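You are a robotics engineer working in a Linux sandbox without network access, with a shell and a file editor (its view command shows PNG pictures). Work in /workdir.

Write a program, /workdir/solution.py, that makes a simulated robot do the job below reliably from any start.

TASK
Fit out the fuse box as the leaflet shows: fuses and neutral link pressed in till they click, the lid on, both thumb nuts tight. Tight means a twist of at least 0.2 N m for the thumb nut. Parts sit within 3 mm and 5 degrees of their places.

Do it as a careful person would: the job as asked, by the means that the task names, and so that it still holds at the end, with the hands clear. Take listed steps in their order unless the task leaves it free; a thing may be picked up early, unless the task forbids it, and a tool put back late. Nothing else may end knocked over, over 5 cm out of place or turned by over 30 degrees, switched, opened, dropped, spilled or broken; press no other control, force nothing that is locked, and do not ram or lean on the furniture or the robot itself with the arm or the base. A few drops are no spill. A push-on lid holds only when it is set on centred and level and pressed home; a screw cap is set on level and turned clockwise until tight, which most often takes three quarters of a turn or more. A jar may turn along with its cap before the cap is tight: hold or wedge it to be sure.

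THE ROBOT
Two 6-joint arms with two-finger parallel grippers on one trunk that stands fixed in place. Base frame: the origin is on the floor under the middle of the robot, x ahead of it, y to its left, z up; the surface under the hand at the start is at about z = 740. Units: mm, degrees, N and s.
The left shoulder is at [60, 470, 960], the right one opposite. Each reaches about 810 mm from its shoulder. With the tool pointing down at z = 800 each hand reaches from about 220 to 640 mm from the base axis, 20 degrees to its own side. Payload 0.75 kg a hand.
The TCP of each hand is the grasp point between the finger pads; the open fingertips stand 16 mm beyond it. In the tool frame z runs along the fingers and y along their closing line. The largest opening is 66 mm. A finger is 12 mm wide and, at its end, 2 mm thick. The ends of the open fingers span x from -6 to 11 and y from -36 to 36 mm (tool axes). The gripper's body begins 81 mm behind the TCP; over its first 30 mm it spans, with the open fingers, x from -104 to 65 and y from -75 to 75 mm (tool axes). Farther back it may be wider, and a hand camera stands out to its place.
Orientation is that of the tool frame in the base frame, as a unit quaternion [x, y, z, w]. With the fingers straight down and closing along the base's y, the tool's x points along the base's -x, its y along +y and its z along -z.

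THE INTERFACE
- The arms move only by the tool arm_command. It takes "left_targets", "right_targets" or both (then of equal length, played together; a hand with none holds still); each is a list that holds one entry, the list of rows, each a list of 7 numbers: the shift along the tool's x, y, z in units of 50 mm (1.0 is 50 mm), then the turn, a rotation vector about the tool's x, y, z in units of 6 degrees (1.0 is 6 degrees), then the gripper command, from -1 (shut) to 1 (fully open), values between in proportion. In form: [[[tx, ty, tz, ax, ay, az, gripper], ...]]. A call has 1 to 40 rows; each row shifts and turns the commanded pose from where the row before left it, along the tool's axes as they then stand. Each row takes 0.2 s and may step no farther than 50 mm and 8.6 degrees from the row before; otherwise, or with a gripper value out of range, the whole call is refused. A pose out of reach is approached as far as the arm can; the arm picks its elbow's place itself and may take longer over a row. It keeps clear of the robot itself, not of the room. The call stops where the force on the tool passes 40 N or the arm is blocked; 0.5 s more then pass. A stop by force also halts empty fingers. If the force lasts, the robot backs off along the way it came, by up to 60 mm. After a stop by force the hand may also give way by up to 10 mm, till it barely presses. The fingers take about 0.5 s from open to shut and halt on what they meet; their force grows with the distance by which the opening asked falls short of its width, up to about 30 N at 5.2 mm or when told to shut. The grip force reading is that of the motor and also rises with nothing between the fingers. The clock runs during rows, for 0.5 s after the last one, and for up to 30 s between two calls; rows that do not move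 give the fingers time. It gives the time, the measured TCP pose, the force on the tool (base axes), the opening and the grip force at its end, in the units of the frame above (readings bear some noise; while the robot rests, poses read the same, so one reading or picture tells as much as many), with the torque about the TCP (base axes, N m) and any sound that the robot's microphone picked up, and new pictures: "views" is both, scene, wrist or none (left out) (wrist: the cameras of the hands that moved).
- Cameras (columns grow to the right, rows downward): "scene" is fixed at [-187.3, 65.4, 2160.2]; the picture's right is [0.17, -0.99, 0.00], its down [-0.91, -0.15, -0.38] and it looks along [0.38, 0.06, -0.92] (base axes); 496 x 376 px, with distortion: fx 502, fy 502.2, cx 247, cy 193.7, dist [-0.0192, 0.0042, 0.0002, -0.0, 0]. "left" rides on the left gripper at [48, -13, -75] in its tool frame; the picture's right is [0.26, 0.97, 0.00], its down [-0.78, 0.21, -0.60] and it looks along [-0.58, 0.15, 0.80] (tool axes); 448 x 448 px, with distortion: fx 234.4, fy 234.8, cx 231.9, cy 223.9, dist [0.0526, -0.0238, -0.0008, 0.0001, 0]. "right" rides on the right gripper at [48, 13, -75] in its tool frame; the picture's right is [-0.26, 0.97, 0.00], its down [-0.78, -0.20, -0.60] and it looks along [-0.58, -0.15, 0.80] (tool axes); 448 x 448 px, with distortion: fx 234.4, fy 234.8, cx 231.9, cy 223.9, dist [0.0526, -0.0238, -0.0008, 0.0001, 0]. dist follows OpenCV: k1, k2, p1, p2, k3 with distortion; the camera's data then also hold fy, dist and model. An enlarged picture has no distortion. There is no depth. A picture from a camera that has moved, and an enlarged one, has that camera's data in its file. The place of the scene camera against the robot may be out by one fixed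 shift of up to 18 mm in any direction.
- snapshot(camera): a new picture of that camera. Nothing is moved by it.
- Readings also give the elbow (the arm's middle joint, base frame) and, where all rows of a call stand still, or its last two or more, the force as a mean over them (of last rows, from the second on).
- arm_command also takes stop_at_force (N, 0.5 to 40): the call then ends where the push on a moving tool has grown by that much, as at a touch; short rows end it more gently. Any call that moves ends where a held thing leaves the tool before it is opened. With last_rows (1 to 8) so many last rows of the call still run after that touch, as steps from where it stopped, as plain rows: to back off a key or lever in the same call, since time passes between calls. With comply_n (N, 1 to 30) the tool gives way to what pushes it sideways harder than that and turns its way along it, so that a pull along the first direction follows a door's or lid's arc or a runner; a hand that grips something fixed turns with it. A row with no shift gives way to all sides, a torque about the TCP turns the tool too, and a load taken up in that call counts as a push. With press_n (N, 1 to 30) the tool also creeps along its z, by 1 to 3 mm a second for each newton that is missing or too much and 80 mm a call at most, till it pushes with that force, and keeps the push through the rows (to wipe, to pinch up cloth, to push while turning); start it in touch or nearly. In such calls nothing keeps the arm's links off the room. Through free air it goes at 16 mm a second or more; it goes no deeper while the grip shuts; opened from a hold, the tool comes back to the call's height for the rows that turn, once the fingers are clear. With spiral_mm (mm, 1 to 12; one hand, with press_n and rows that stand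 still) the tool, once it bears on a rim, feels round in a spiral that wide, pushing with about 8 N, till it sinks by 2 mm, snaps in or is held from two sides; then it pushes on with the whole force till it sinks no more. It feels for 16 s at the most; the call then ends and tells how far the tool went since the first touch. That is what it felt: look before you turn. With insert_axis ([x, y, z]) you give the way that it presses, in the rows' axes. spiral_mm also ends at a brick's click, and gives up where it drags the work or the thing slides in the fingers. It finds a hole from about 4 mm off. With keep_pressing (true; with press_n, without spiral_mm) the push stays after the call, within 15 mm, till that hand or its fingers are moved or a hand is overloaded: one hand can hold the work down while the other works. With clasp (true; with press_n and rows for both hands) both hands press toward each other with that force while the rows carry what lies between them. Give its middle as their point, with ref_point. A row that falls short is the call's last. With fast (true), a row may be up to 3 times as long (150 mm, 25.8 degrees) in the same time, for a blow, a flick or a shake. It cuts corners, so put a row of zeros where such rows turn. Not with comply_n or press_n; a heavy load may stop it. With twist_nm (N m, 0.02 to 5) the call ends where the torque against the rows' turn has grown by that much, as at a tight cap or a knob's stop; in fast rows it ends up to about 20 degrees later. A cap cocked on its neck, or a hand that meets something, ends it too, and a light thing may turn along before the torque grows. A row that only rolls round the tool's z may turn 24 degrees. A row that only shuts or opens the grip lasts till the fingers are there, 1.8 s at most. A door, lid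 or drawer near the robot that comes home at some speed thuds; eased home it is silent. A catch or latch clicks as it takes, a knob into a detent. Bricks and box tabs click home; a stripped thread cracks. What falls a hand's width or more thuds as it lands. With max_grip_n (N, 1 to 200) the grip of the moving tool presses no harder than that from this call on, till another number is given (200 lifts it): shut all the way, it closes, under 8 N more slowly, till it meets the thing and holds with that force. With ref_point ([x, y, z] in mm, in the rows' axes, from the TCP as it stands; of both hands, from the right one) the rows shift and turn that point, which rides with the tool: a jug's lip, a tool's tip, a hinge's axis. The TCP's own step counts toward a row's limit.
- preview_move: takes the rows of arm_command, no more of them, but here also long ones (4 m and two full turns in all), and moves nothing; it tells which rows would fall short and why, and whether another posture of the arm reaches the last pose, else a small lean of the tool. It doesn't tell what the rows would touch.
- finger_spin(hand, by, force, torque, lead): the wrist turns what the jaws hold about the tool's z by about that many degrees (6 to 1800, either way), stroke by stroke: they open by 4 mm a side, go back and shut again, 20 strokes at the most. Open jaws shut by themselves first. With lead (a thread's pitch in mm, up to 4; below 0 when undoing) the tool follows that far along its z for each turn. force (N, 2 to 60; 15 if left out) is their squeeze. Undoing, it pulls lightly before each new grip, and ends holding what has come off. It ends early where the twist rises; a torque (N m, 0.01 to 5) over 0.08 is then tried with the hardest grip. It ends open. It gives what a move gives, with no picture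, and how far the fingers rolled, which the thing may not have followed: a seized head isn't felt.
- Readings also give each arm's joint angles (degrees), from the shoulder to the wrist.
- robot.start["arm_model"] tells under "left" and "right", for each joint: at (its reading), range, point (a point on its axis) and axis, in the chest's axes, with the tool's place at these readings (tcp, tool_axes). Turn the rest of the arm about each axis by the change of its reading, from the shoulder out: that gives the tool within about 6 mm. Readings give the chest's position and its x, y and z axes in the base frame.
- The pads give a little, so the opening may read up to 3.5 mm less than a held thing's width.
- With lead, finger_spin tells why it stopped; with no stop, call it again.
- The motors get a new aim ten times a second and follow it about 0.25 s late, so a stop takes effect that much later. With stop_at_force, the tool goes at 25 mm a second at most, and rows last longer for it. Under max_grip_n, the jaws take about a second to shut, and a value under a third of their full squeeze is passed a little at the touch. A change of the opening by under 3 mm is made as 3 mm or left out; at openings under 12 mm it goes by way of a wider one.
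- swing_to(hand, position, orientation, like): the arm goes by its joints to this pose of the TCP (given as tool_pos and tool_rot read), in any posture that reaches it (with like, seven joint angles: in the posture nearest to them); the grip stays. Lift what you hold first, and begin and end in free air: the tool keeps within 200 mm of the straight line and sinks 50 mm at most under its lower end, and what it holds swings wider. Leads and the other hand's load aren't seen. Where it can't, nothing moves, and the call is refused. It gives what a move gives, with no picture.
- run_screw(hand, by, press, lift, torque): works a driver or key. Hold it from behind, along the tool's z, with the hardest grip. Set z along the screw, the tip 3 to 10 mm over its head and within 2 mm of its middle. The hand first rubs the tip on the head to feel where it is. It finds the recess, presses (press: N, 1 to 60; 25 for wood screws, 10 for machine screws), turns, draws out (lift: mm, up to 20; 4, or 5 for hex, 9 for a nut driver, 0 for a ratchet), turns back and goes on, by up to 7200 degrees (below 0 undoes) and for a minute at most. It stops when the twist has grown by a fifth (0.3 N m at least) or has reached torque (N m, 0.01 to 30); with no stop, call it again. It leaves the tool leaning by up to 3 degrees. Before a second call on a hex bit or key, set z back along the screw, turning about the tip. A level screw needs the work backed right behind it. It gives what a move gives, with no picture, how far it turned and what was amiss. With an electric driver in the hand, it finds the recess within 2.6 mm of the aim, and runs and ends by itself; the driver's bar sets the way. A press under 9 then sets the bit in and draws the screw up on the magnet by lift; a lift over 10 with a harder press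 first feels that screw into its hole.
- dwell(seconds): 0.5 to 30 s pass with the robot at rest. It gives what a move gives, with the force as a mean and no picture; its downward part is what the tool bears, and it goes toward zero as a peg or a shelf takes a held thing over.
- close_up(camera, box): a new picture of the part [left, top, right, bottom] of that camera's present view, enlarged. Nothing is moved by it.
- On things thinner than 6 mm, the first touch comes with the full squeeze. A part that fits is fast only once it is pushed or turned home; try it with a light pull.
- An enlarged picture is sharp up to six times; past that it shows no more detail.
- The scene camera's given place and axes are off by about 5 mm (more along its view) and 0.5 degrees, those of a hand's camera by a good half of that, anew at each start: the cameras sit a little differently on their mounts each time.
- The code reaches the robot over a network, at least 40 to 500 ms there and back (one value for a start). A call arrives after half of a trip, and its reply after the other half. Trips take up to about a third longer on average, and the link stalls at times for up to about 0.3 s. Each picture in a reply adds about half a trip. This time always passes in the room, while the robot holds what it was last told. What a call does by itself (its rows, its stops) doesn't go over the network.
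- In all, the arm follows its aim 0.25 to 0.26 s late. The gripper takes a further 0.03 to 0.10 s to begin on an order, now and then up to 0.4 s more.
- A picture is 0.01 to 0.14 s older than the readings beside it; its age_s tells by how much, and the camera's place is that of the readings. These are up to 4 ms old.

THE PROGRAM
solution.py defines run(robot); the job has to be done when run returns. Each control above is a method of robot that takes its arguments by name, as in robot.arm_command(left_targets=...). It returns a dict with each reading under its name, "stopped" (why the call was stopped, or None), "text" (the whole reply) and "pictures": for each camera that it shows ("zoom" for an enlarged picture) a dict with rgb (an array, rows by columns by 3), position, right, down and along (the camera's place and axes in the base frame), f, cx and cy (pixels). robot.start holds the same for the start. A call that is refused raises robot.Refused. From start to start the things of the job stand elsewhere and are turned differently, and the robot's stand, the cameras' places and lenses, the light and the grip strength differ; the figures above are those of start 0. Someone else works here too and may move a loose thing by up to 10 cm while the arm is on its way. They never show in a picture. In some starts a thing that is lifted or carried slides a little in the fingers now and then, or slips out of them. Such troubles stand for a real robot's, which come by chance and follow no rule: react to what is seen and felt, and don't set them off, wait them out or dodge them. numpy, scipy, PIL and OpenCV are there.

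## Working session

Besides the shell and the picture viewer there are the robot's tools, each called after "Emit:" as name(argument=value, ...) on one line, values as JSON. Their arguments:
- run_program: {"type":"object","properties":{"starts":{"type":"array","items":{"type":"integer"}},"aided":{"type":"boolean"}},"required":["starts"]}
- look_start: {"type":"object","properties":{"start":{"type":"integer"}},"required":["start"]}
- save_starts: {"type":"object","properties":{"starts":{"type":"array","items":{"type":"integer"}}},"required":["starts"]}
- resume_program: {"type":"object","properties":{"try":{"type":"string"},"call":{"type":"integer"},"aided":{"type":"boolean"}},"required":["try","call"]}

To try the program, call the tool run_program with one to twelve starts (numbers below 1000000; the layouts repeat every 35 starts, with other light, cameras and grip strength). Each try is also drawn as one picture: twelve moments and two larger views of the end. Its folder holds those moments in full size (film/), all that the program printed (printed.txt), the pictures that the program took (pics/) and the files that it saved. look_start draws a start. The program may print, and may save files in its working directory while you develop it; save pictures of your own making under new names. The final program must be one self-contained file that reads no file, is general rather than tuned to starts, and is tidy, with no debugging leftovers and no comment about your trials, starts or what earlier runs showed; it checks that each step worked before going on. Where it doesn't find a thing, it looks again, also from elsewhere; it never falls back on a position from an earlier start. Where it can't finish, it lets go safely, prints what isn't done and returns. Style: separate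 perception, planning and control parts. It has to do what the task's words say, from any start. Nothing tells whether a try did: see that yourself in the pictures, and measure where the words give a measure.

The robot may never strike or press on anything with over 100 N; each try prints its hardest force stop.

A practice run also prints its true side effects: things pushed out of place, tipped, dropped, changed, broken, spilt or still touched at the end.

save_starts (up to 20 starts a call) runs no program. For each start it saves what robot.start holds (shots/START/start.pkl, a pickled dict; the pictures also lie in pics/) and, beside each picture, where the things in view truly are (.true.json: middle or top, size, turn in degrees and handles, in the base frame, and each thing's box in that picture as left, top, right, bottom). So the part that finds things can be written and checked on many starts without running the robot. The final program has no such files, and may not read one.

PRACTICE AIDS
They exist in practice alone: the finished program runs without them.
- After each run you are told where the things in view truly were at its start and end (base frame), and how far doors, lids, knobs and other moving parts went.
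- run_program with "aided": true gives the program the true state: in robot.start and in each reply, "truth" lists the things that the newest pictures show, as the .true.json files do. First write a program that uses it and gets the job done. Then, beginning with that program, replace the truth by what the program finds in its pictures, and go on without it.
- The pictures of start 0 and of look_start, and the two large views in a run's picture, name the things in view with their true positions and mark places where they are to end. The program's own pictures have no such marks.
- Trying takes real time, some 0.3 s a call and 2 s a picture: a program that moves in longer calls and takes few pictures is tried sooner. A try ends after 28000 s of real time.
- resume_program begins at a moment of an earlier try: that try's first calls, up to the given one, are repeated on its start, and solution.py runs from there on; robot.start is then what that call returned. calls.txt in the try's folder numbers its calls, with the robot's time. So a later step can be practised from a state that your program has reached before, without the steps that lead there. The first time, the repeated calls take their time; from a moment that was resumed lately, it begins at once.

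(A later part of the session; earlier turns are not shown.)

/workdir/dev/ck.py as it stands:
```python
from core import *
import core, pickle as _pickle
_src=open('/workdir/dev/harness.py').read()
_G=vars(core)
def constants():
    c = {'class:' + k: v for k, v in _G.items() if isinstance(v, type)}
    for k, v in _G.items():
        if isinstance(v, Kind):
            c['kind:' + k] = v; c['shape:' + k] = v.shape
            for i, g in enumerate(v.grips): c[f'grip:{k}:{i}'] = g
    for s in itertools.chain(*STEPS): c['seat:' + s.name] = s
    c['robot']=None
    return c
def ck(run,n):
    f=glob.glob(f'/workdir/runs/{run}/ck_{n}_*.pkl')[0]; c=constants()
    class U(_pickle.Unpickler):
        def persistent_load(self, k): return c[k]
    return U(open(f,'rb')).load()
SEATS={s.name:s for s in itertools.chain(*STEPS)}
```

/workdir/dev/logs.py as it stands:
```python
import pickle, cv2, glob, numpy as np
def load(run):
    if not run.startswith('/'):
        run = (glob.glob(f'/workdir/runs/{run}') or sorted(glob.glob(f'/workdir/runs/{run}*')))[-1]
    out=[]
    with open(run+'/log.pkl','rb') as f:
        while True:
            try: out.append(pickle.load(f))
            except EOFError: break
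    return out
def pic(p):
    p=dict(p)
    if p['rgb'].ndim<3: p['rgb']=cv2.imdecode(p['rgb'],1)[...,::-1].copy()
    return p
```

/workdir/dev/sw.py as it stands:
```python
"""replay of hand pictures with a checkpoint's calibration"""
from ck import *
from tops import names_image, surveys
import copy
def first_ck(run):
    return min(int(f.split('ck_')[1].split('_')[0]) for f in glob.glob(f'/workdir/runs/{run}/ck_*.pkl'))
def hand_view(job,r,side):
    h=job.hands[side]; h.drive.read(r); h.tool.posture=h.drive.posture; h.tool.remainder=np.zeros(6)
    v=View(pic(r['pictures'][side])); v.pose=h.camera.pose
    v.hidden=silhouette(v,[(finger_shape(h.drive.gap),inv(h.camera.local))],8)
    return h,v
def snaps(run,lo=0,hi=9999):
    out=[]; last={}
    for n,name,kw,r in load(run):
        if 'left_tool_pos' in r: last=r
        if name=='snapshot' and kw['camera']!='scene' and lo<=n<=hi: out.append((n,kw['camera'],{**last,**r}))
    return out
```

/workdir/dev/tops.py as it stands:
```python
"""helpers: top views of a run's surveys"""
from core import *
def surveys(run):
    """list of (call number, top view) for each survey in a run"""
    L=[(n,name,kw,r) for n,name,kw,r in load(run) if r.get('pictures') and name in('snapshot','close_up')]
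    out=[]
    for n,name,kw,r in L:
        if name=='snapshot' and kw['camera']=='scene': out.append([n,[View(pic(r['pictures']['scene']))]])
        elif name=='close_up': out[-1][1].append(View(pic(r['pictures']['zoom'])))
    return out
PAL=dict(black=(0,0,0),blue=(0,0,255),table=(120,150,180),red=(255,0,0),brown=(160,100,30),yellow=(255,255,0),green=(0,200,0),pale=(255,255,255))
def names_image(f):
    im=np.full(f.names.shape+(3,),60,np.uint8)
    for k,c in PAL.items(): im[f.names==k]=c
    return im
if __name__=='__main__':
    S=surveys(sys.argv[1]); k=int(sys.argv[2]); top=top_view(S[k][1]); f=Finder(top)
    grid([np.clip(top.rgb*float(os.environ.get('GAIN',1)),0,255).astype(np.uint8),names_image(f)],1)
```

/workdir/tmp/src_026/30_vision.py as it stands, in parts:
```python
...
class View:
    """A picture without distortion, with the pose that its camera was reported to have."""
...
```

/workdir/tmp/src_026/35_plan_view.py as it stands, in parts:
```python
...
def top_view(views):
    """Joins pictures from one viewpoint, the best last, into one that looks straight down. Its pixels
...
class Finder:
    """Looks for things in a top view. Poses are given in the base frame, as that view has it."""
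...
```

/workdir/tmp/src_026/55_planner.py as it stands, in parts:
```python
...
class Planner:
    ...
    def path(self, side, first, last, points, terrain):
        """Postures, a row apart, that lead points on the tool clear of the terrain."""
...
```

Emit:
run_program(starts=[38,53,79,105,108,120,147,71,72,76,80,84], aided=true)

```text
start 38: the program ran to its end; ended at 1593 s after 694 calls; force stops 0; side effects: none; picture: runs/029_start38/film.png
truly, at the start (base frame, mm): wide grommet middle [558.0, 153.0, 753.0], turned 112.0 degrees; narrow grommet middle [429.0, 426.0, 753.0], turned -120.0 degrees; narrow grommet middle [268.0, 274.0, 753.0], turned -110.0 degrees; partition middle [513.0, 59.0, 779.0], turned -90.0 degrees; partition middle [513.0, 14.0, 779.0], turned -90.0 degrees; partition middle [513.0, -29.0, 779.0], turned -90.0 degrees; terminal cover middle [429.0, -40.0, 752.0], turned -82.0 degrees; terminal cover middle [321.0, 489.0, 752.0], turned 85.0 degrees; box lid middle [545.0, 621.0, 778.0], turned 99.0 degrees; blade fuse middle [315.0, 71.0, 754.0], turned -86.0 degrees; blade fuse middle [632.0, -60.0, 754.0], turned -70.0 degrees; blade fuse middle [325.0, -70.0, 754.0], turned -109.0 degrees; neutral link middle [524.0, -113.0, 751.0], turned -139.0 degrees; thumb nut middle [517.0, -202.0, 750.0], turned -177.0 degrees; thumb nut middle [461.0, -218.0, 750.0], turned -139.0 degrees
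truly, at the end (base frame, mm): wide grommet middle [330.0, 250.0, 763.0], turned 90.0 degrees; narrow grommet middle [516.0, 280.0, 763.0], turned -90.0 degrees; narrow grommet middle [516.0, 216.0, 763.0], turned 90.0 degrees; partition middle [423.0, 202.0, 779.0], turned 90.0 degrees; partition middle [423.0, 250.0, 779.0], turned 90.0 degrees; partition middle [423.0, 299.0, 779.0], turned 90.0 degrees; terminal cover middle [366.0, 249.0, 782.0], turned -90.0 degrees; terminal cover middle [480.0, 251.0, 782.0], turned 90.0 degrees; box lid middle [425.0, 249.0, 814.0], turned -90.0 degrees; blade fuse middle [423.0, 274.0, 780.0], turned 90.0 degrees; blade fuse middle [423.0, 226.0, 780.0], turned -90.0 degrees; blade fuse middle [423.0, 322.0, 780.0], turned 90.0 degrees; neutral link middle [423.0, 178.0, 780.0], turned -90.0 degrees; thumb nut middle [343.0, 160.0, 840.0], turned -66.0 degrees; thumb nut middle [503.0, 340.0, 840.0], turned 28.0 degrees
fuse L2: stopped in row 5 (left hand): the held thing left the tool; the commanded pose is now the measured one
The fuse box is fitted out.
calls 694 real 2649 s cpu 232 s

start 53: the program ran to its end; ended at 1615 s after 666 calls; force stops 0; side effects: none; picture: runs/029_start53/film.png
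truly, at the start (base frame, mm): wide grommet middle [229.0, 389.0, 753.0], turned 72.0 degrees; narrow grommet middle [343.0, 427.0, 753.0], turned 158.0 degrees; narrow grommet middle [250.0, 138.0, 753.0], turned 109.0 degrees; partition middle [463.0, 109.0, 779.0], turned -90.0 degrees; partition middle [463.0, 64.0, 779.0], turned -90.0 degrees; partition middle [463.0, 21.0, 779.0], turned -90.0 degrees; terminal cover middle [415.0, -51.0, 752.0], turned 6.0 degrees; terminal cover middle [216.0, 588.0, 752.0], turned -64.0 degrees; box lid middle [392.0, 581.0, 778.0], turned -92.0 degrees; blade fuse middle [229.0, 246.0, 754.0], turned 129.0 degrees; blade fuse middle [374.0, -131.0, 754.0], turned 45.0 degrees; blade fuse middle [352.0, 78.0, 754.0], turned 18.0 degrees; neutral link middle [283.0, -123.0, 751.0], turned -173.0 degrees; thumb nut middle [372.0, 155.0, 750.0], turned -102.0 degrees; thumb nut middle [491.0, 243.0, 750.0], turned 32.0 degrees; leaflet middle [651.0, 424.0, 873.0], turned -84.0 degrees
truly, at the end (base frame, mm): wide grommet middle [280.0, 300.0, 763.0], turned 90.0 degrees; narrow grommet middle [466.0, 266.0, 763.0], turned 90.0 degrees; narrow grommet middle [466.0, 330.0, 763.0], turned 90.0 degrees; partition middle [372.0, 252.0, 779.0], turned -90.0 degrees; partition middle [373.0, 300.0, 779.0], turned 90.0 degrees; partition middle [373.0, 348.0, 779.0], turned 90.0 degrees; terminal cover middle [315.0, 300.0, 782.0], turned 90.0 degrees; terminal cover middle [432.0, 299.0, 782.0], turned -90.0 degrees; box lid middle [374.0, 300.0, 814.0], turned -90.0 degrees; blade fuse middle [373.0, 276.0, 780.0], turned 90.0 degrees; blade fuse middle [373.0, 324.0, 780.0], turned 90.0 degrees; blade fuse middle [373.0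, 372.0, 780.0], turned -90.0 degrees; neutral link middle [373.0, 228.0, 780.0], turned 90.0 degrees; thumb nut middle [453.0, 390.0, 840.0], turned -59.0 degrees; thumb nut middle [293.0, 210.0, 840.0], turned 125.0 degrees
neutral link: stopped in row 6 (right hand): the held thing left the tool; the commanded pose is now the measured one
The fuse box is fitted out.
calls 666 real 2700 s cpu 209 s

start 79: the program ran to its end; ended at 1468 s after 656 calls; force stops 0; side effects: none; picture: runs/029_start79/film.png
truly, at the start (base frame, mm): wide grommet middle [407.0, 95.0, 753.0], turned 9.0 degrees; narrow grommet middle [572.0, 236.0, 753.0], turned -62.0 degrees; narrow grommet middle [253.0, 324.0, 753.0], turned -130.0 degrees; partition middle [513.0, 58.0, 779.0], turned -90.0 degrees; partition middle [513.0, 13.0, 779.0], turned -90.0 degrees; partition middle [513.0, -29.0, 779.0], turned -90.0 degrees; terminal cover middle [469.0, -147.0, 752.0], turned -166.0 degrees; terminal cover middle [284.0, 484.0, 752.0], turned -95.0 degrees; box lid middle [463.0, 532.0, 778.0], turned 17.0 degrees; blade fuse middle [306.0, 49.0, 754.0], turned -167.0 degrees; blade fuse middle [567.0, 147.0, 754.0], turned -9.0 degrees; blade fuse middle [669.0, -144.0, 754.0], turned -152.0 degrees; neutral link middle [249.0, 169.0, 751.0], turned 96.0 degrees; thumb nut middle [231.0, 44.0, 750.0], turned 161.0 degrees; thumb nut middle [252.0, -164.0, 750.0], turned 170.0 degrees; leaflet middle [722.0, 157.0, 873.0], turned -88.0 degrees
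truly, at the end (base frame, mm): wide grommet middle [330.0, 249.0, 763.0], turned 90.0 degrees; narrow grommet middle [516.0, 280.0, 763.0], turned 89.0 degrees; narrow grommet middle [516.0, 215.0, 763.0], turned 90.0 degrees; partition middle [423.0, 202.0, 779.0], turned 90.0 degrees; partition middle [424.0, 250.0, 779.0], turned 90.0 degrees; partition middle [424.0, 298.0, 779.0], turned 90.0 degrees; terminal cover middle [364.0, 251.0, 782.0], turned -90.0 degrees; terminal cover middle [481.0, 249.0, 782.0], turned -90.0 degrees; box lid middle [423.0, 251.0, 814.0], turned -90.0 degrees; blade fuse middle [423.0, 322.0, 780.0], turned -90.0 degrees; blade fuse middle [423.0, 274.0, 780.0], turned 90.0 degrees; blade fuse middle [423.0, 226.0, 780.0], turned 90.0 degrees; neutral link middle [423.0, 178.0, 780.0], turned -90.0 degrees; thumb nut middle [343.0, 160.0, 840.0], turned -54.0 degrees; thumb nut middle [503.0, 340.0, 840.0], turned -51.0 degrees
far thumb nut: the thumb nut isn't where it was
The fuse box is fitted out.
calls 656 real 2474 s cpu 196 s

start 105: the program ran to its end; ended at 1632 s after 738 calls; force stops 0; side effects: none; picture: runs/029_start105/film.png
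truly, at the start (base frame, mm): wide grommet middle [249.0, 221.0, 753.0], turned 95.0 degrees; narrow grommet middle [536.0, 386.0, 753.0], turned -31.0 degrees; narrow grommet middle [240.0, 114.0, 753.0], turned -75.0 degrees; partition middle [513.0, 59.0, 779.0], turned -90.0 degrees; partition middle [513.0, 14.0, 779.0], turned -90.0 degrees; partition middle [513.0, -29.0, 779.0], turned -90.0 degrees; terminal cover middle [346.0, -277.0, 752.0], turned -4.0 degrees; terminal cover middle [243.0, 390.0, 752.0], turned 118.0 degrees; box lid middle [548.0, 612.0, 778.0], turned -94.0 degrees; blade fuse middle [419.0, -23.0, 754.0], turned -17.0 degrees; blade fuse middle [343.0, 57.0, 754.0], turned -168.0 degrees; blade fuse middle [315.0, -29.0, 754.0], turned 89.0 degrees; neutral link middle [291.0, -120.0, 751.0], turned 144.0 degrees; thumb nut middle [492.0, -103.0, 750.0], turned 29.0 degrees; thumb nut middle [504.0, -196.0, 750.0], turned -104.0 degrees; leaflet middle [714.0, 134.0, 873.0], turned -91.0 degrees
truly, at the end (base frame, mm): wide grommet middle [330.0, 250.0, 763.0], turned 90.0 degrees; narrow grommet middle [516.0, 280.0, 763.0], turned -90.0 degrees; narrow grommet middle [516.0, 216.0, 763.0], turned -90.0 degrees; partition middle [423.0, 202.0, 779.0], turned 90.0 degrees; partition middle [423.0, 250.0, 779.0], turned 90.0 degrees; partition middle [422.0, 298.0, 779.0], turned 90.0 degrees; terminal cover middle [365.0, 250.0, 782.0], turned -90.0 degrees; terminal cover middle [481.0, 250.0, 782.0], turned 91.0 degrees; box lid middle [424.0, 251.0, 814.0], turned -90.0 degrees; blade fuse middle [423.0, 322.0, 780.0], turned 90.0 degrees; blade fuse middle [423.0, 274.0, 780.0], turned -90.0 degrees; blade fuse middle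 [423.0, 226.0, 780.0], turned -90.0 degrees; neutral link middle [423.0, 178.0, 780.0], turned -90.0 degrees; thumb nut middle [343.0, 160.0, 840.0], turned -94.0 degrees; thumb nut middle [503.0, 340.0, 840.0], turned -154.0 degrees
fuse L3: the fuse isn't where it was
The fuse box is fitted out.
calls 738 real 2694 s cpu 209 s

start 108: the program ran to its end; ended at 292 s after 137 calls; force stops 0; side effects: none; picture: runs/029_start108/film.png
truly, at the start (base frame, mm): wide grommet middle [558.0, 153.0, 753.0], turned 112.0 degrees; narrow grommet middle [429.0, 426.0, 753.0], turned -120.0 degrees; narrow grommet middle [268.0, 274.0, 753.0], turned -110.0 degrees; partition middle [513.0, 58.0, 779.0], turned -90.0 degrees; partition middle [513.0, 13.0, 779.0], turned -90.0 degrees; partition middle [513.0, -29.0, 779.0], turned -90.0 degrees; terminal cover middle [429.0, -40.0, 752.0], turned -82.0 degrees; terminal cover middle [321.0, 489.0, 752.0], turned 85.0 degrees; box lid middle [545.0, 621.0, 778.0], turned 99.0 degrees; blade fuse middle [315.0, 71.0, 754.0], turned -86.0 degrees; blade fuse middle [632.0, -60.0, 754.0], turned -70.0 degrees; blade fuse middle [325.0, -70.0, 754.0], turned -109.0 degrees; neutral link middle [524.0, -113.0, 751.0], turned -139.0 degrees; thumb nut middle [517.0, -202.0, 750.0], turned -177.0 degrees; thumb nut middle [461.0, -218.0, 750.0], turned -139.0 degrees; leaflet middle [702.0, 251.0, 873.0], turned -89.0 degrees
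truly, at the end (base frame, mm): wide grommet middle [558.0, 153.0, 753.0], turned 112.0 degrees; narrow grommet middle [516.0, 280.0, 763.0], turned -91.0 degrees; narrow grommet middle [268.0, 274.0, 753.0], turned -110.0 degrees; partition middle [513.0, 58.0, 779.0], turned -90.0 degrees; partition middle [513.0, 13.0, 779.0], turned -90.0 degrees; partition middle [513.0, -29.0, 779.0], turned -90.0 degrees; terminal cover middle [429.0, -40.0, 752.0], turned -82.0 degrees; terminal cover middle [321.0, 489.0, 752.0], turned 85.0 degrees; box lid middle [545.0, 621.0, 778.0], turned 99.0 degrees; blade fuse middle [315.0, 71.0, 754.0], turned -86.0 degrees; blade fuse middle [632.0, -60.0, 754.0], turned -70.0 degrees; blade fuse middle [325.0, -70.0, 754.0], turned -109.0 degrees; neutral link middle [524.0, -113.0, 751.0], turned -139.0 degrees; thumb nut middle [461.0, -218.0, 750.0], turned -139.0 degrees
far right grommet: the narrow grommet isn't where it was
far right grommet: no way to bring a narrow grommet to its seat
far right grommet: no way to bring a narrow grommet to its seat
far right grommet: no way to bring a narrow grommet to its seat
far right grommet: no way to bring a narrow grommet to its seat
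far right grommet: no way to bring a narrow grommet to its seat
Not done: far right grommet, near grommet, fuse L1, fuse L2, fuse L3, neutral link, partition 1, partition 2, partition 3, green cover, yellow cover, lid, far thumb nut, near thumb nut
calls 137 real 526 s cpu 85 s

start 120: the program ran to its end; ended at 1922 s after 891 calls; force stops 0; side effects: none; picture: runs/029_start120/film.png
truly, at the start (base frame, mm): wide grommet middle [323.0, 34.0, 753.0], turned -146.0 degrees; narrow grommet middle [317.0, -24.0, 753.0], turned 135.0 degrees; narrow grommet middle [599.0, 158.0, 753.0], turned 75.0 degrees; partition middle [513.0, 8.0, 779.0], turned -90.0 degrees; partition middle [513.0, -37.0, 779.0], turned -90.0 degrees; partition middle [513.0, -79.0, 779.0], turned -90.0 degrees; terminal cover middle [402.0, -59.0, 752.0], turned 97.0 degrees; terminal cover middle [267.0, 373.0, 752.0], turned 106.0 degrees; box lid middle [501.0, 462.0, 778.0], turned 90.0 degrees; blade fuse middle [425.0, -301.0, 754.0], turned 134.0 degrees; blade fuse middle [567.0, 67.0, 754.0], turned 39.0 degrees; blade fuse middle [239.0, 25.0, 754.0], turned -30.0 degrees; neutral link middle [328.0, -111.0, 751.0], turned 6.0 degrees; thumb nut middle [502.0, -206.0, 750.0], turned 16.0 degrees; thumb nut middle [246.0, -182.0, 750.0], turned -172.0 degrees; leaflet middle [751.0, 197.0, 873.0], turned -88.0 degrees
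truly, at the end (base frame, mm): wide grommet middle [330.0, 200.0, 763.0], turned -90.0 degrees; narrow grommet middle [516.0, 230.0, 763.0], turned -90.0 degrees; narrow grommet middle [516.0, 166.0, 763.0], turned 90.0 degrees; partition middle [423.0, 153.0, 779.0], turned -90.0 degrees; partition middle [424.0, 200.0, 779.0], turned -90.0 degrees; partition middle [422.0, 248.0, 779.0], turned -90.0 degrees; terminal cover middle [366.0, 200.0, 782.0], turned 90.0 degrees; terminal cover middle [481.0, 200.0, 782.0], turned 90.0 degrees; box lid middle [424.0, 199.0, 814.0], turned -90.0 degrees; blade fuse middle [423.0, 272.0, 780.0], turned -90.0 degrees; blade fuse middle [423.0, 176.0, 780.0], turned 90.0 degrees; blade fuse middle [423.0, 224.0, 780.0], turned 90.0 degrees; neutral link middle [423.0, 128.0, 780.0], turned -90.0 degrees; thumb nut middle [503.0, 290.0, 840.0], turned 116.0 degrees; thumb nut middle [343.0, 110.0, 840.0], turned -100.0 degrees; lugged cable end middle [10.0, 1071.0, 861.0], turned 92.0 degrees
fuse L1: the fuse isn't where it was
neutral link: the neutral link didn't enter
partition 1: the partition didn't enter
partition 2: out of reach
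The fuse box is fitted out.
calls 891 real 3368 s cpu 294 s

start 147: the program ran to its end; ended at 1736 s after 696 calls; force stops 0; side effects: none; picture: runs/029_start147/film.png
truly, at the start (base frame, mm): wide grommet middle [406.0, 13.0, 753.0], turned 80.0 degrees; narrow grommet middle [558.0, 169.0, 753.0], turned 67.0 degrees; narrow grommet middle [314.0, -64.0, 753.0], turned -63.0 degrees; partition middle [513.0, 8.0, 779.0], turned -90.0 degrees; partition middle [513.0, -37.0, 779.0], turned -90.0 degrees; partition middle [513.0, -79.0, 779.0], turned -90.0 degrees; terminal cover middle [454.0, -272.0, 752.0], turned 119.0 degrees; terminal cover middle [254.0, 358.0, 752.0], turned -121.0 degrees; box lid middle [459.0, 501.0, 778.0], turned 63.0 degrees; blade fuse middle [326.0, 22.0, 754.0], turned -144.0 degrees; blade fuse middle [266.0, 189.0, 754.0], turned -162.0 degrees; blade fuse middle [394.0, -96.0, 754.0], turned -83.0 degrees; neutral link middle [283.0, -305.0, 751.0], turned 172.0 degrees; thumb nut middle [250.0, -155.0, 750.0], turned -125.0 degrees; thumb nut middle [355.0, -181.0, 750.0], turned 69.0 degrees
truly, at the end (base frame, mm): wide grommet middle [330.0, 200.0, 763.0], turned 90.0 degrees; narrow grommet middle [516.0, 166.0, 763.0], turned 90.0 degrees; partition middle [422.0, 151.0, 779.0], turned -90.0 degrees; partition middle [423.0, 201.0, 779.0], turned -90.0 degrees; partition middle [423.0, 248.0, 779.0], turned -90.0 degrees; terminal cover middle [366.0, 199.0, 782.0], turned -90.0 degrees; terminal cover middle [481.0, 200.0, 782.0], turned -90.0 degrees; box lid middle [424.0, 199.0, 814.0], turned -90.0 degrees; blade fuse middle [423.0, 224.0, 780.0], turned 90.0 degrees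; blade fuse middle [423.0, 176.0, 780.0], turned -90.0 degrees; blade fuse middle [423.0, 272.0, 780.0], turned 90.0 degrees; neutral link middle [423.0, 128.0, 780.0], turned -90.0 degrees; thumb nut middle [343.0, 110.0, 840.0], turned -19.0 degrees; thumb nut middle [503.0, 290.0, 840.0], turned -161.0 degrees
The fuse box is fitted out.
calls 696 real 2835 s cpu 194 s

start 71: the program ran to its end; ended at 1615 s after 691 calls; force stops 0; side effects: none; picture: runs/029_start71/film.png
truly, at the start (base frame, mm): wide grommet middle [263.0, 129.0, 753.0], turned 47.0 degrees; narrow grommet middle [276.0, 58.0, 753.0], turned -115.0 degrees; narrow grommet middle [539.0, 79.0, 753.0], turned 137.0 degrees; partition middle [513.0, -91.0, 779.0], turned -90.0 degrees; partition middle [513.0, -136.0, 779.0], turned -90.0 degrees; partition middle [513.0, -179.0, 779.0], turned -90.0 degrees; terminal cover middle [357.0, -250.0, 752.0], turned 74.0 degrees; terminal cover middle [245.0, 411.0, 752.0], turned 66.0 degrees; box lid middle [459.0, 393.0, 778.0], turned -63.0 degrees; blade fuse middle [278.0, 221.0, 754.0], turned -11.0 degrees; blade fuse middle [380.0, -66.0, 754.0], turned -79.0 degrees; blade fuse middle [348.0, -428.0, 754.0], turned 36.0 degrees; neutral link middle [256.0, -300.0, 751.0], turned -110.0 degrees; thumb nut middle [445.0, -223.0, 750.0], turned -9.0 degrees; thumb nut middle [499.0, -258.0, 750.0], turned -149.0 degrees; leaflet middle [742.0, 17.0, 873.0], turned -91.0 degrees
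truly, at the end (base frame, mm): wide grommet middle [330.0, 100.0, 763.0], turned -90.0 degrees; narrow grommet middle [516.0, 130.0, 763.0], turned -90.0 degrees; narrow grommet middle [516.0, 66.0, 763.0], turned 89.0 degrees; partition middle [423.0, 100.0, 779.0], turned 90.0 degrees; partition middle [422.0, 52.0, 779.0], turned -90.0 degrees; partition middle [423.0, 148.0, 779.0], turned 90.0 degrees; terminal cover middle [365.0, 100.0, 782.0], turned -90.0 degrees; terminal cover middle [481.0, 100.0, 782.0], turned -90.0 degrees; box lid middle [422.0, 102.0, 814.0], turned -90.0 degrees; blade fuse middle [423.0, 76.0, 780.0], turned 90.0 degrees; blade fuse middle [423.0, 124.0, 780.0], turned -90.0 degrees; blade fuse middle [423.0, 172.0, 780.0], turned 90.0 degrees; neutral link middle [423.0, 28.0, 780.0], turned -90.0 degrees; thumb nut middle [503.0, 190.0, 840.0], turned -155.0 degrees; thumb nut middle [343.0, 10.0, 840.0], turned 57.0 degrees
The fuse box is fitted out.
calls 691 real 2698 s cpu 192 s

start 72: the program ran to its end; ended at 1568 s after 645 calls; force stops 0; side effects: none; picture: runs/029_start72/film.png
truly, at the start (base frame, mm): wide grommet middle [252.0, 244.0, 753.0], turned -163.0 degrees; narrow grommet middle [248.0, 61.0, 753.0], turned 96.0 degrees; narrow grommet middle [517.0, 357.0, 753.0], turned 175.0 degrees; partition middle [513.0, 9.0, 779.0], turned -90.0 degrees; partition middle [513.0, -36.0, 779.0], turned -90.0 degrees; partition middle [513.0, -79.0, 779.0], turned -90.0 degrees; terminal cover middle [463.0, -304.0, 752.0], turned -35.0 degrees; terminal cover middle [266.0, 476.0, 752.0], turned 61.0 degrees; box lid middle [552.0, 581.0, 778.0], turned 95.0 degrees; blade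 fuse middle [327.0, -13.0, 754.0], turned -33.0 degrees; blade fuse middle [417.0, -41.0, 754.0], turned -3.0 degrees; blade fuse middle [517.0, -169.0, 754.0], turned 82.0 degrees; neutral link middle [332.0, -228.0, 751.0], turned -84.0 degrees; thumb nut middle [250.0, 151.0, 750.0], turned 5.0 degrees; thumb nut middle [634.0, -179.0, 750.0], turned -176.0 degrees; leaflet middle [718.0, 87.0, 873.0], turned -95.0 degrees
truly, at the end (base frame, mm): wide grommet middle [330.0, 200.0, 763.0], turned 90.0 degrees; narrow grommet middle [516.0, 166.0, 763.0], turned -90.0 degrees; narrow grommet middle [516.0, 230.0, 763.0], turned 90.0 degrees; partition middle [422.0, 152.0, 779.0], turned -90.0 degrees; partition middle [422.0, 201.0, 779.0], turned 90.0 degrees; partition middle [423.0, 248.0, 779.0], turned -90.0 degrees; terminal cover middle [364.0, 201.0, 782.0], turned 90.0 degrees; terminal cover middle [481.0, 201.0, 782.0], turned 90.0 degrees; box lid middle [423.0, 200.0, 814.0], turned -90.0 degrees; blade fuse middle [423.0, 176.0, 780.0], turned -90.0 degrees; blade fuse middle [423.0, 224.0, 780.0], turned 90.0 degrees; blade fuse middle [423.0, 272.0, 780.0], turned 90.0 degrees; neutral link middle [423.0, 128.0, 780.0], turned 90.0 degrees; thumb nut middle [503.0, 290.0, 840.0], turned 142.0 degrees; thumb nut middle [343.0, 110.0, 840.0], turned 71.0 degrees
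The fuse box is fitted out.
calls 645 real 2615 s cpu 191 s

start 76: the program ran to its end; ended at 1482 s after 619 calls; force stops 0; side effects: none; picture: runs/029_start76/film.png
truly, at the start (base frame, mm): wide grommet middle [260.0, 237.0, 753.0], turned 10.0 degrees; narrow grommet middle [307.0, 320.0, 753.0], turned -143.0 degrees; narrow grommet middle [550.0, 244.0, 753.0], turned -105.0 degrees; partition middle [513.0, 59.0, 779.0], turned -90.0 degrees; partition middle [513.0, 14.0, 779.0], turned -90.0 degrees; partition middle [513.0, -29.0, 779.0], turned -90.0 degrees; terminal cover middle [293.0, 4.0, 752.0], turned -171.0 degrees; terminal cover middle [284.0, 549.0, 752.0], turned -80.0 degrees; box lid middle [461.0, 614.0, 778.0], turned 3.0 degrees; blade fuse middle [351.0, 106.0, 754.0], turned -114.0 degrees; blade fuse middle [505.0, 112.0, 754.0], turned -76.0 degrees; blade fuse middle [461.0, -233.0, 754.0], turned 11.0 degrees; neutral link middle [347.0, -136.0, 751.0], turned -35.0 degrees; thumb nut middle [447.0, -155.0, 750.0], turned 38.0 degrees; thumb nut middle [443.0, -74.0, 750.0], turned -3.0 degrees
truly, at the end (base frame, mm): wide grommet middle [330.0, 250.0, 763.0], turned 90.0 degrees; narrow grommet middle [516.0, 216.0, 763.0], turned 91.0 degrees; narrow grommet middle [516.0, 280.0, 763.0], turned -90.0 degrees; partition middle [423.0, 202.0, 779.0], turned 90.0 degrees; partition middle [424.0, 250.0, 779.0], turned 90.0 degrees; partition middle [423.0, 298.0, 779.0], turned 90.0 degrees; terminal cover middle [366.0, 250.0, 782.0], turned -90.0 degrees; terminal cover middle [480.0, 250.0, 782.0], turned -90.0 degrees; box lid middle [424.0, 251.0, 814.0], turned -90.0 degrees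; blade fuse middle [423.0, 226.0, 780.0], turned 90.0 degrees; blade fuse middle [423.0, 274.0, 780.0], turned 90.0 degrees; blade fuse middle [423.0, 322.0, 780.0], turned -90.0 degrees; neutral link middle [423.0, 178.0, 780.0], turned 90.0 degrees; thumb nut middle [503.0, 340.0, 840.0], turned 178.0 degrees; thumb nut middle [343.0, 160.0, 840.0], turned 84.0 degrees
far left grommet: the narrow grommet isn't where it was
The fuse box is fitted out.
calls 619 real 2478 s cpu 192 s

start 80: the program ran to its end; ended at 1352 s after 598 calls; force stops 0; side effects: none; picture: runs/029_start80/film.png
truly, at the start (base frame, mm): wide grommet middle [276.0, 244.0, 753.0], turned 63.0 degrees; narrow grommet middle [252.0, 333.0, 753.0], turned 177.0 degrees; narrow grommet middle [261.0, 183.0, 753.0], turned 166.0 degrees; partition middle [513.0, 8.0, 779.0], turned -90.0 degrees; partition middle [513.0, -37.0, 779.0], turned -90.0 degrees; partition middle [513.0, -79.0, 779.0], turned -90.0 degrees; terminal cover middle [430.0, -122.0, 752.0], turned -96.0 degrees; terminal cover middle [267.0, 515.0, 752.0], turned -135.0 degrees; box lid middle [484.0, 511.0, 778.0], turned -169.0 degrees; blade fuse middle [300.0, -268.0, 754.0], turned 131.0 degrees; blade fuse middle [290.0, -15.0, 764.0], turned -119.0 degrees; blade fuse middle [280.0, -128.0, 754.0], turned 90.0 degrees; neutral link middle [465.0, -296.0, 751.0], turned -61.0 degrees; thumb nut middle [581.0, 139.0, 750.0], turned 67.0 degrees; thumb nut middle [372.0, 25.0, 750.0], turned -36.0 degrees; leaflet middle [738.0, 200.0, 873.0], turned -95.0 degrees
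truly, at the end (base frame, mm): wide grommet middle [330.0, 200.0, 763.0], turned 90.0 degrees; narrow grommet middle [516.0, 166.0, 763.0], turned -90.0 degrees; narrow grommet middle [516.0, 230.0, 763.0], turned -90.0 degrees; partition middle [424.0, 152.0, 779.0], turned -90.0 degrees; partition middle [423.0, 200.0, 779.0], turned -90.0 degrees; partition middle [423.0, 248.0, 779.0], turned -90.0 degrees; terminal cover middle [366.0, 200.0, 782.0], turned 90.0 degrees; terminal cover middle [481.0, 200.0, 782.0], turned -90.0 degrees; box lid middle [424.0, 200.0, 814.0], turned -90.0 degrees; blade fuse middle [423.0, 224.0, 780.0], turned 90.0 degrees; blade fuse middle [423.0, 272.0, 780.0], turned -90.0 degrees; blade fuse middle [423.0, 176.0, 780.0], turned 90.0 degrees; neutral link middle [423.0, 128.0, 780.0], turned -90.0 degrees; thumb nut middle [503.0, 290.0, 840.0], turned -156.0 degrees; thumb nut middle [343.0, 110.0, 840.0], turned 5.0 degrees
The fuse box is fitted out.
calls 598 real 2259 s cpu 164 s

start 84: the program ran to its end; ended at 1377 s after 626 calls; force stops 0; side effects: none; picture: runs/029_start84/film.png
truly, at the start (base frame, mm): wide grommet middle [305.0, 348.0, 753.0], turned 82.0 degrees; narrow grommet middle [402.0, 56.0, 753.0], turned -5.0 degrees; narrow grommet middle [555.0, 169.0, 753.0], turned -175.0 degrees; partition middle [513.0, 58.0, 779.0], turned -90.0 degrees; partition middle [513.0, 13.0, 779.0], turned -90.0 degrees; partition middle [513.0, -29.0, 779.0], turned -90.0 degrees; terminal cover middle [401.0, -63.0, 752.0], turned 67.0 degrees; terminal cover middle [256.0, 555.0, 752.0], turned 82.0 degrees; box lid middle [466.0, 593.0, 778.0], turned 56.0 degrees; blade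 fuse middle [323.0, 86.0, 754.0], turned 35.0 degrees; blade fuse middle [294.0, -51.0, 764.0], turned -69.0 degrees; blade fuse middle [264.0, -217.0, 754.0], turned -62.0 degrees; neutral link middle [386.0, -242.0, 751.0], turned 77.0 degrees; thumb nut middle [559.0, -216.0, 750.0], turned 113.0 degrees; thumb nut middle [647.0, -60.0, 750.0], turned -149.0 degrees; leaflet middle [740.0, 332.0, 873.0], turned -97.0 degrees
truly, at the end (base frame, mm): wide grommet middle [330.0, 250.0, 763.0], turned 90.0 degrees; narrow grommet middle [516.0, 279.0, 763.0], turned 90.0 degrees; narrow grommet middle [516.0, 216.0, 763.0], turned -90.0 degrees; partition middle [423.0, 201.0, 779.0], turned 90.0 degrees; partition middle [423.0, 250.0, 779.0], turned 90.0 degrees; partition middle [424.0, 298.0, 779.0], turned 90.0 degrees; terminal cover middle [366.0, 249.0, 782.0], turned 90.0 degrees; terminal cover middle [481.0, 250.0, 782.0], turned 90.0 degrees; box lid middle [423.0, 252.0, 814.0], turned -90.0 degrees; blade fuse middle [423.0, 274.0, 780.0], turned -90.0 degrees; blade fuse middle [423.0, 322.0, 780.0], turned 90.0 degrees; blade fuse middle [423.0, 226.0, 780.0], turned 90.0 degrees; neutral link middle [423.0, 178.0, 780.0], turned 90.0 degrees; thumb nut middle [503.0, 340.0, 840.0], turned -113.0 degrees; thumb nut middle [343.0, 160.0, 840.0], turned 71.0 degrees
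The fuse box is fitted out.
calls 626 real 2280 s cpu 157 s
```

```bash
cd /workdir; grep -v "see " runs/029_start108/dev.txt | sed -n '/TROUBLE/,$p' | cut -c1-170 | head -50; python3 - <<'EOF'
import sys; sys.path.insert(0,'/workdir/dev')
from logs import *
last=None
for n,name,kw,r in load('029_start108'):
    if 'truth' in r:
        g=[(t['centre'],t['yaw']) for t in r['truth'] if 'narrow' in t['name']]
        if g!=last and name!='start' and len(g)==2: print(n,name,g); last=g
EOF
```

```text
  71   368s TROUBLE the narrow grommet isn't where it was
  71   368s   recover
  71   368s   withdraw left
  72   371s     l rows  3 at [172.5 733.4 869. ] miss [-0.2 -1.3 -0.7 -0.1  0.   0.4] F [-1.  -2.3 -0.9] gap 31.9  
  72   371s   unload
  72   371s   sweep
  72   371s   park right
  72   371s   peer left
  74   376s     l rows 15 at [175.3 707.6 945.8] miss [ 0.7  1.5  1.8  0.3 -0.3  0.1] F [ 0.5  0.7 -0.5] gap 66.0  
  75   379s       see+ lid#5              sup 0.54 n 900 d [-0.2  0.9  0.6 -0.  -0.2 -0.1]
  75   380s   park right
  75   380s   peer left
  76   384s     l rows  8 at [275.6 526.8 936.5] miss [ 0.1 -0.3  0.2 -0.1  0.2 -0.2] F [0.2 0.2 0.1] gap 66.0  
  77   386s       see+ green cover#3      sup 0.74 n 510 d [-0.4  0.2  0.9 -0.1  0.1 -0.4]
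  77   387s       see+ lid#5              sup 0.56 n 481 d [ 1.4 -1.1 -0.  -0.  -0.  -0.9]
  77   391s   SPOT narrow grommet#14 [171.7 356.3 752.8] up [ 0. -0.  1.] yaw 94
  77   391s   survey
  77   391s   park left
  78   397s     l rows 12 at [ 219.4  758.4 1100.1] miss [-0.4 -1.6 -0.2 -0.1  0.1 -0. ] F [-2.  -2.4 -3. ] gap 66.0  
  78   397s   park right
  79   401s     l rows 12 at [-112.7  755.1 1099.5] miss [-1.5  1.6 -0.5 -0.  -0.1  0.1] F [-1.4  3.4  1. ] gap 66.0  
  87   411s     l rows 12 at [ 218.5  758.7 1100. ] miss [-1.5 -1.3  0.   0.  -0.   0.2] F [-1.3 -2.4 -1.8] gap 66.0  
  87   412s       see+ yellow cover#4     sup 0.72 n 640 d [ 1.  -1.8  0.1 -0.3 -0.1 -0. ]
  87   413s       see+ lid#5              sup 0.64 n 900 d [ 0.6 -0.5  0.1  0.  -0.4  0.2]
  87   413s       see+ neutral link#6     sup 0.75 n 167 d [ 0.3  0.7 -0.2  0.   0.2  0.2]
  87   413s       see+ thumb nut#7        sup 0.70 n 132 d [ 0.9 -2.1 -0.4  0.1 -0.1  2.3]
  87   414s       see+ thumb nut#8        sup 0.70 n 132 d [-0.  -0.1 -0.4  0.1 -0.1 -3.1]
  87   414s       see+ fuse#9             sup 0.63 n 585 d [ 0.4 -0.5 -0.5 -0.1 -0.  -0.2]
  87   415s       see+ fuse#10            sup 0.67 n 310 d [-0.6 -0.4 -0.3  0.  -0.1  0.1]
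  87   415s   sweep
  88   421s   review
  88   421s   park right
  88   421s   peer left
  88   421s TROUBLE no way to bring a narrow grommet to its seat
  88   421s   recover
  88   421s   unload
  88   421s   sweep
  88   421s   survey
  88   421s   park left
  88   421s   park right
  89   426s     l rows 12 at [-110.8  752.8 1098.7] miss [ 0.4 -0.7 -1.3 -0.4 -0.1 -0. ] F [-0.8 -0.3  0.2] gap 66.0  
  97   436s     l rows 12 at [ 220.5  760.9 1100.9] miss [ 0.5  0.9  0.9  0.6 -0.4  0.1] F [2.  5.2 2.8] gap 66.0  
  97   436s       see+ yellow cover#4     sup 0.71 n 640 d [ 0.7 -1.2  0.  -0.2 -0.1 -0. ]
  97   436s       see+ lid#5              sup 0.64 n 900 d [ 0.4 -0.3 -0.1 -0.  -0.3  0.2]
  97   437s       see+ neutral link#6     sup 0.75 n 167 d [ 0.   0.3 -0.1  0.   0.1 -0. ]
  97   437s       see+ thumb nut#7        sup 0.69 n 132 d [ 0.3 -0.7 -0.3  0.1 -0.1 -0.2]
  97   437s       see+ thumb nut#8        sup 0.70 n 131 d [-0.   0.  -0.3  0.1 -0.1 -3. ]
  97   438s       see+ fuse#9             sup 0.63 n 584 d [ 0.1 -0.1 -0.3 -0.1  0.  -0.2]
  97   438s       see+ fuse#10            sup 0.67 n 310 d [-0.5 -0.2 -0.2  0.  -0.1  0.1]
  97   438s   sweep
1 swing_to [([429.0, 426.0, 753.0], -120.0), ([268.0, 274.0, 753.0], -110.0)]
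51 arm_command [([428.0, 426.0, 753.0], -120.0), ([268.0, 274.0, 753.0], -110.0)]
52 arm_command [([428.0, 426.0, 773.0], -120.0), ([268.0, 274.0, 753.0], -110.0)]
53 arm_command [([515.0, 283.0, 812.0], -90.0), ([268.0, 274.0, 753.0], -110.0)]
55 arm_command [([515.0, 280.0, 798.0], -90.0), ([268.0, 274.0, 753.0], -110.0)]
57 arm_command [([517.0, 281.0, 798.0], -91.0), ([268.0, 274.0, 753.0], -110.0)]
58 arm_command [([516.0, 279.0, 774.0], -90.0), ([268.0, 274.0, 753.0], -110.0)]
60 arm_command [([516.0, 279.0, 766.0], -90.0), ([268.0, 274.0, 753.0], -110.0)]
61 arm_command [([516.0, 279.0, 763.0], -90.0), ([268.0, 274.0, 753.0], -110.0)]
62 arm_command [([516.0, 280.0, 763.0], -91.0), ([268.0, 274.0, 753.0], -110.0)]
63 arm_command [([516.0, 279.0, 763.0], -91.0), ([268.0, 274.0, 753.0], -110.0)]
65 arm_command [([516.0, 280.0, 763.0], -91.0), ([268.0, 274.0, 753.0], -110.0)]
```

```bash
cd /workdir/dev && cat > t40.py <<'EOF'
from sw import *
run='029_start108'
S=surveys(run); top=top_view(S[0][1]); f=Finder(top)
L=load(run); pics={n:r for n,nm,kw,r in L if nm=='snapshot'}
a=top.rgb.copy()
for x,y in ((172,733),(171.7,356.3),(268,274)): cv2.circle(a,(int(800-y),int(820-x)),22,(255,0,255),2)
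a=cv2.resize(a,None,fx=0.68,fy=0.68)
b=View(pic(pics[77]['pictures']['left'])).rgb; c=View(pic(pics[71]['pictures']['left'])).rgb
w=S[0][1][0].rgb
H=np.zeros((448*2,1400,3),np.uint8); H[:a.shape[0],:a.shape[1]]=a; H[:376,900:1396]=w; H[448:,:448]=b; H[448:,460:908]=c
cv2.imwrite('/workdir/tmp/a.png',np.clip(H[...,::-1]*1.3,0,255).astype(np.uint8))
EOF
python3 t40.py; grep -E "SPOT|TAKE" ../runs/029_start108/dev.txt | cut -c1-150; sed -n '/ 88 .*review/,+3p' ../runs/029_start108/dev.txt
```

```text
  32   201s   SPOT narrow grommet#14 [170.4 719.1 752.8] up [ 0. -0.  1.] yaw 86
  39   261s   SPOT fuse#11 [326.1 -75.9 754.5] up [-0.  1.  0.] yaw -19
  43   284s   SPOT neutral link#6 [ 524.8 -115.9  750.8] up [ 0.  1. -0.] yaw -49
  44   287s TAKE left narrow grommet#13 [429.4 424.2 752.7] width 17.9 lean 0 q [  7.4  26.3 115.3  -2.3  38.7  68.4]
  68   355s TAKE left narrow grommet#14 [171.8 719.  752.7] width 17.9 lean 10 q [-67.5  19.8 129.6   2.3  40.5  15.4]
  77   391s   SPOT narrow grommet#14 [171.7 356.3 752.8] up [ 0. -0.  1.] yaw 94
  88   421s   review
  88   421s   park right
  88   421s   peer left
  88   421s TROUBLE no way to bring a narrow grommet to its seat
```

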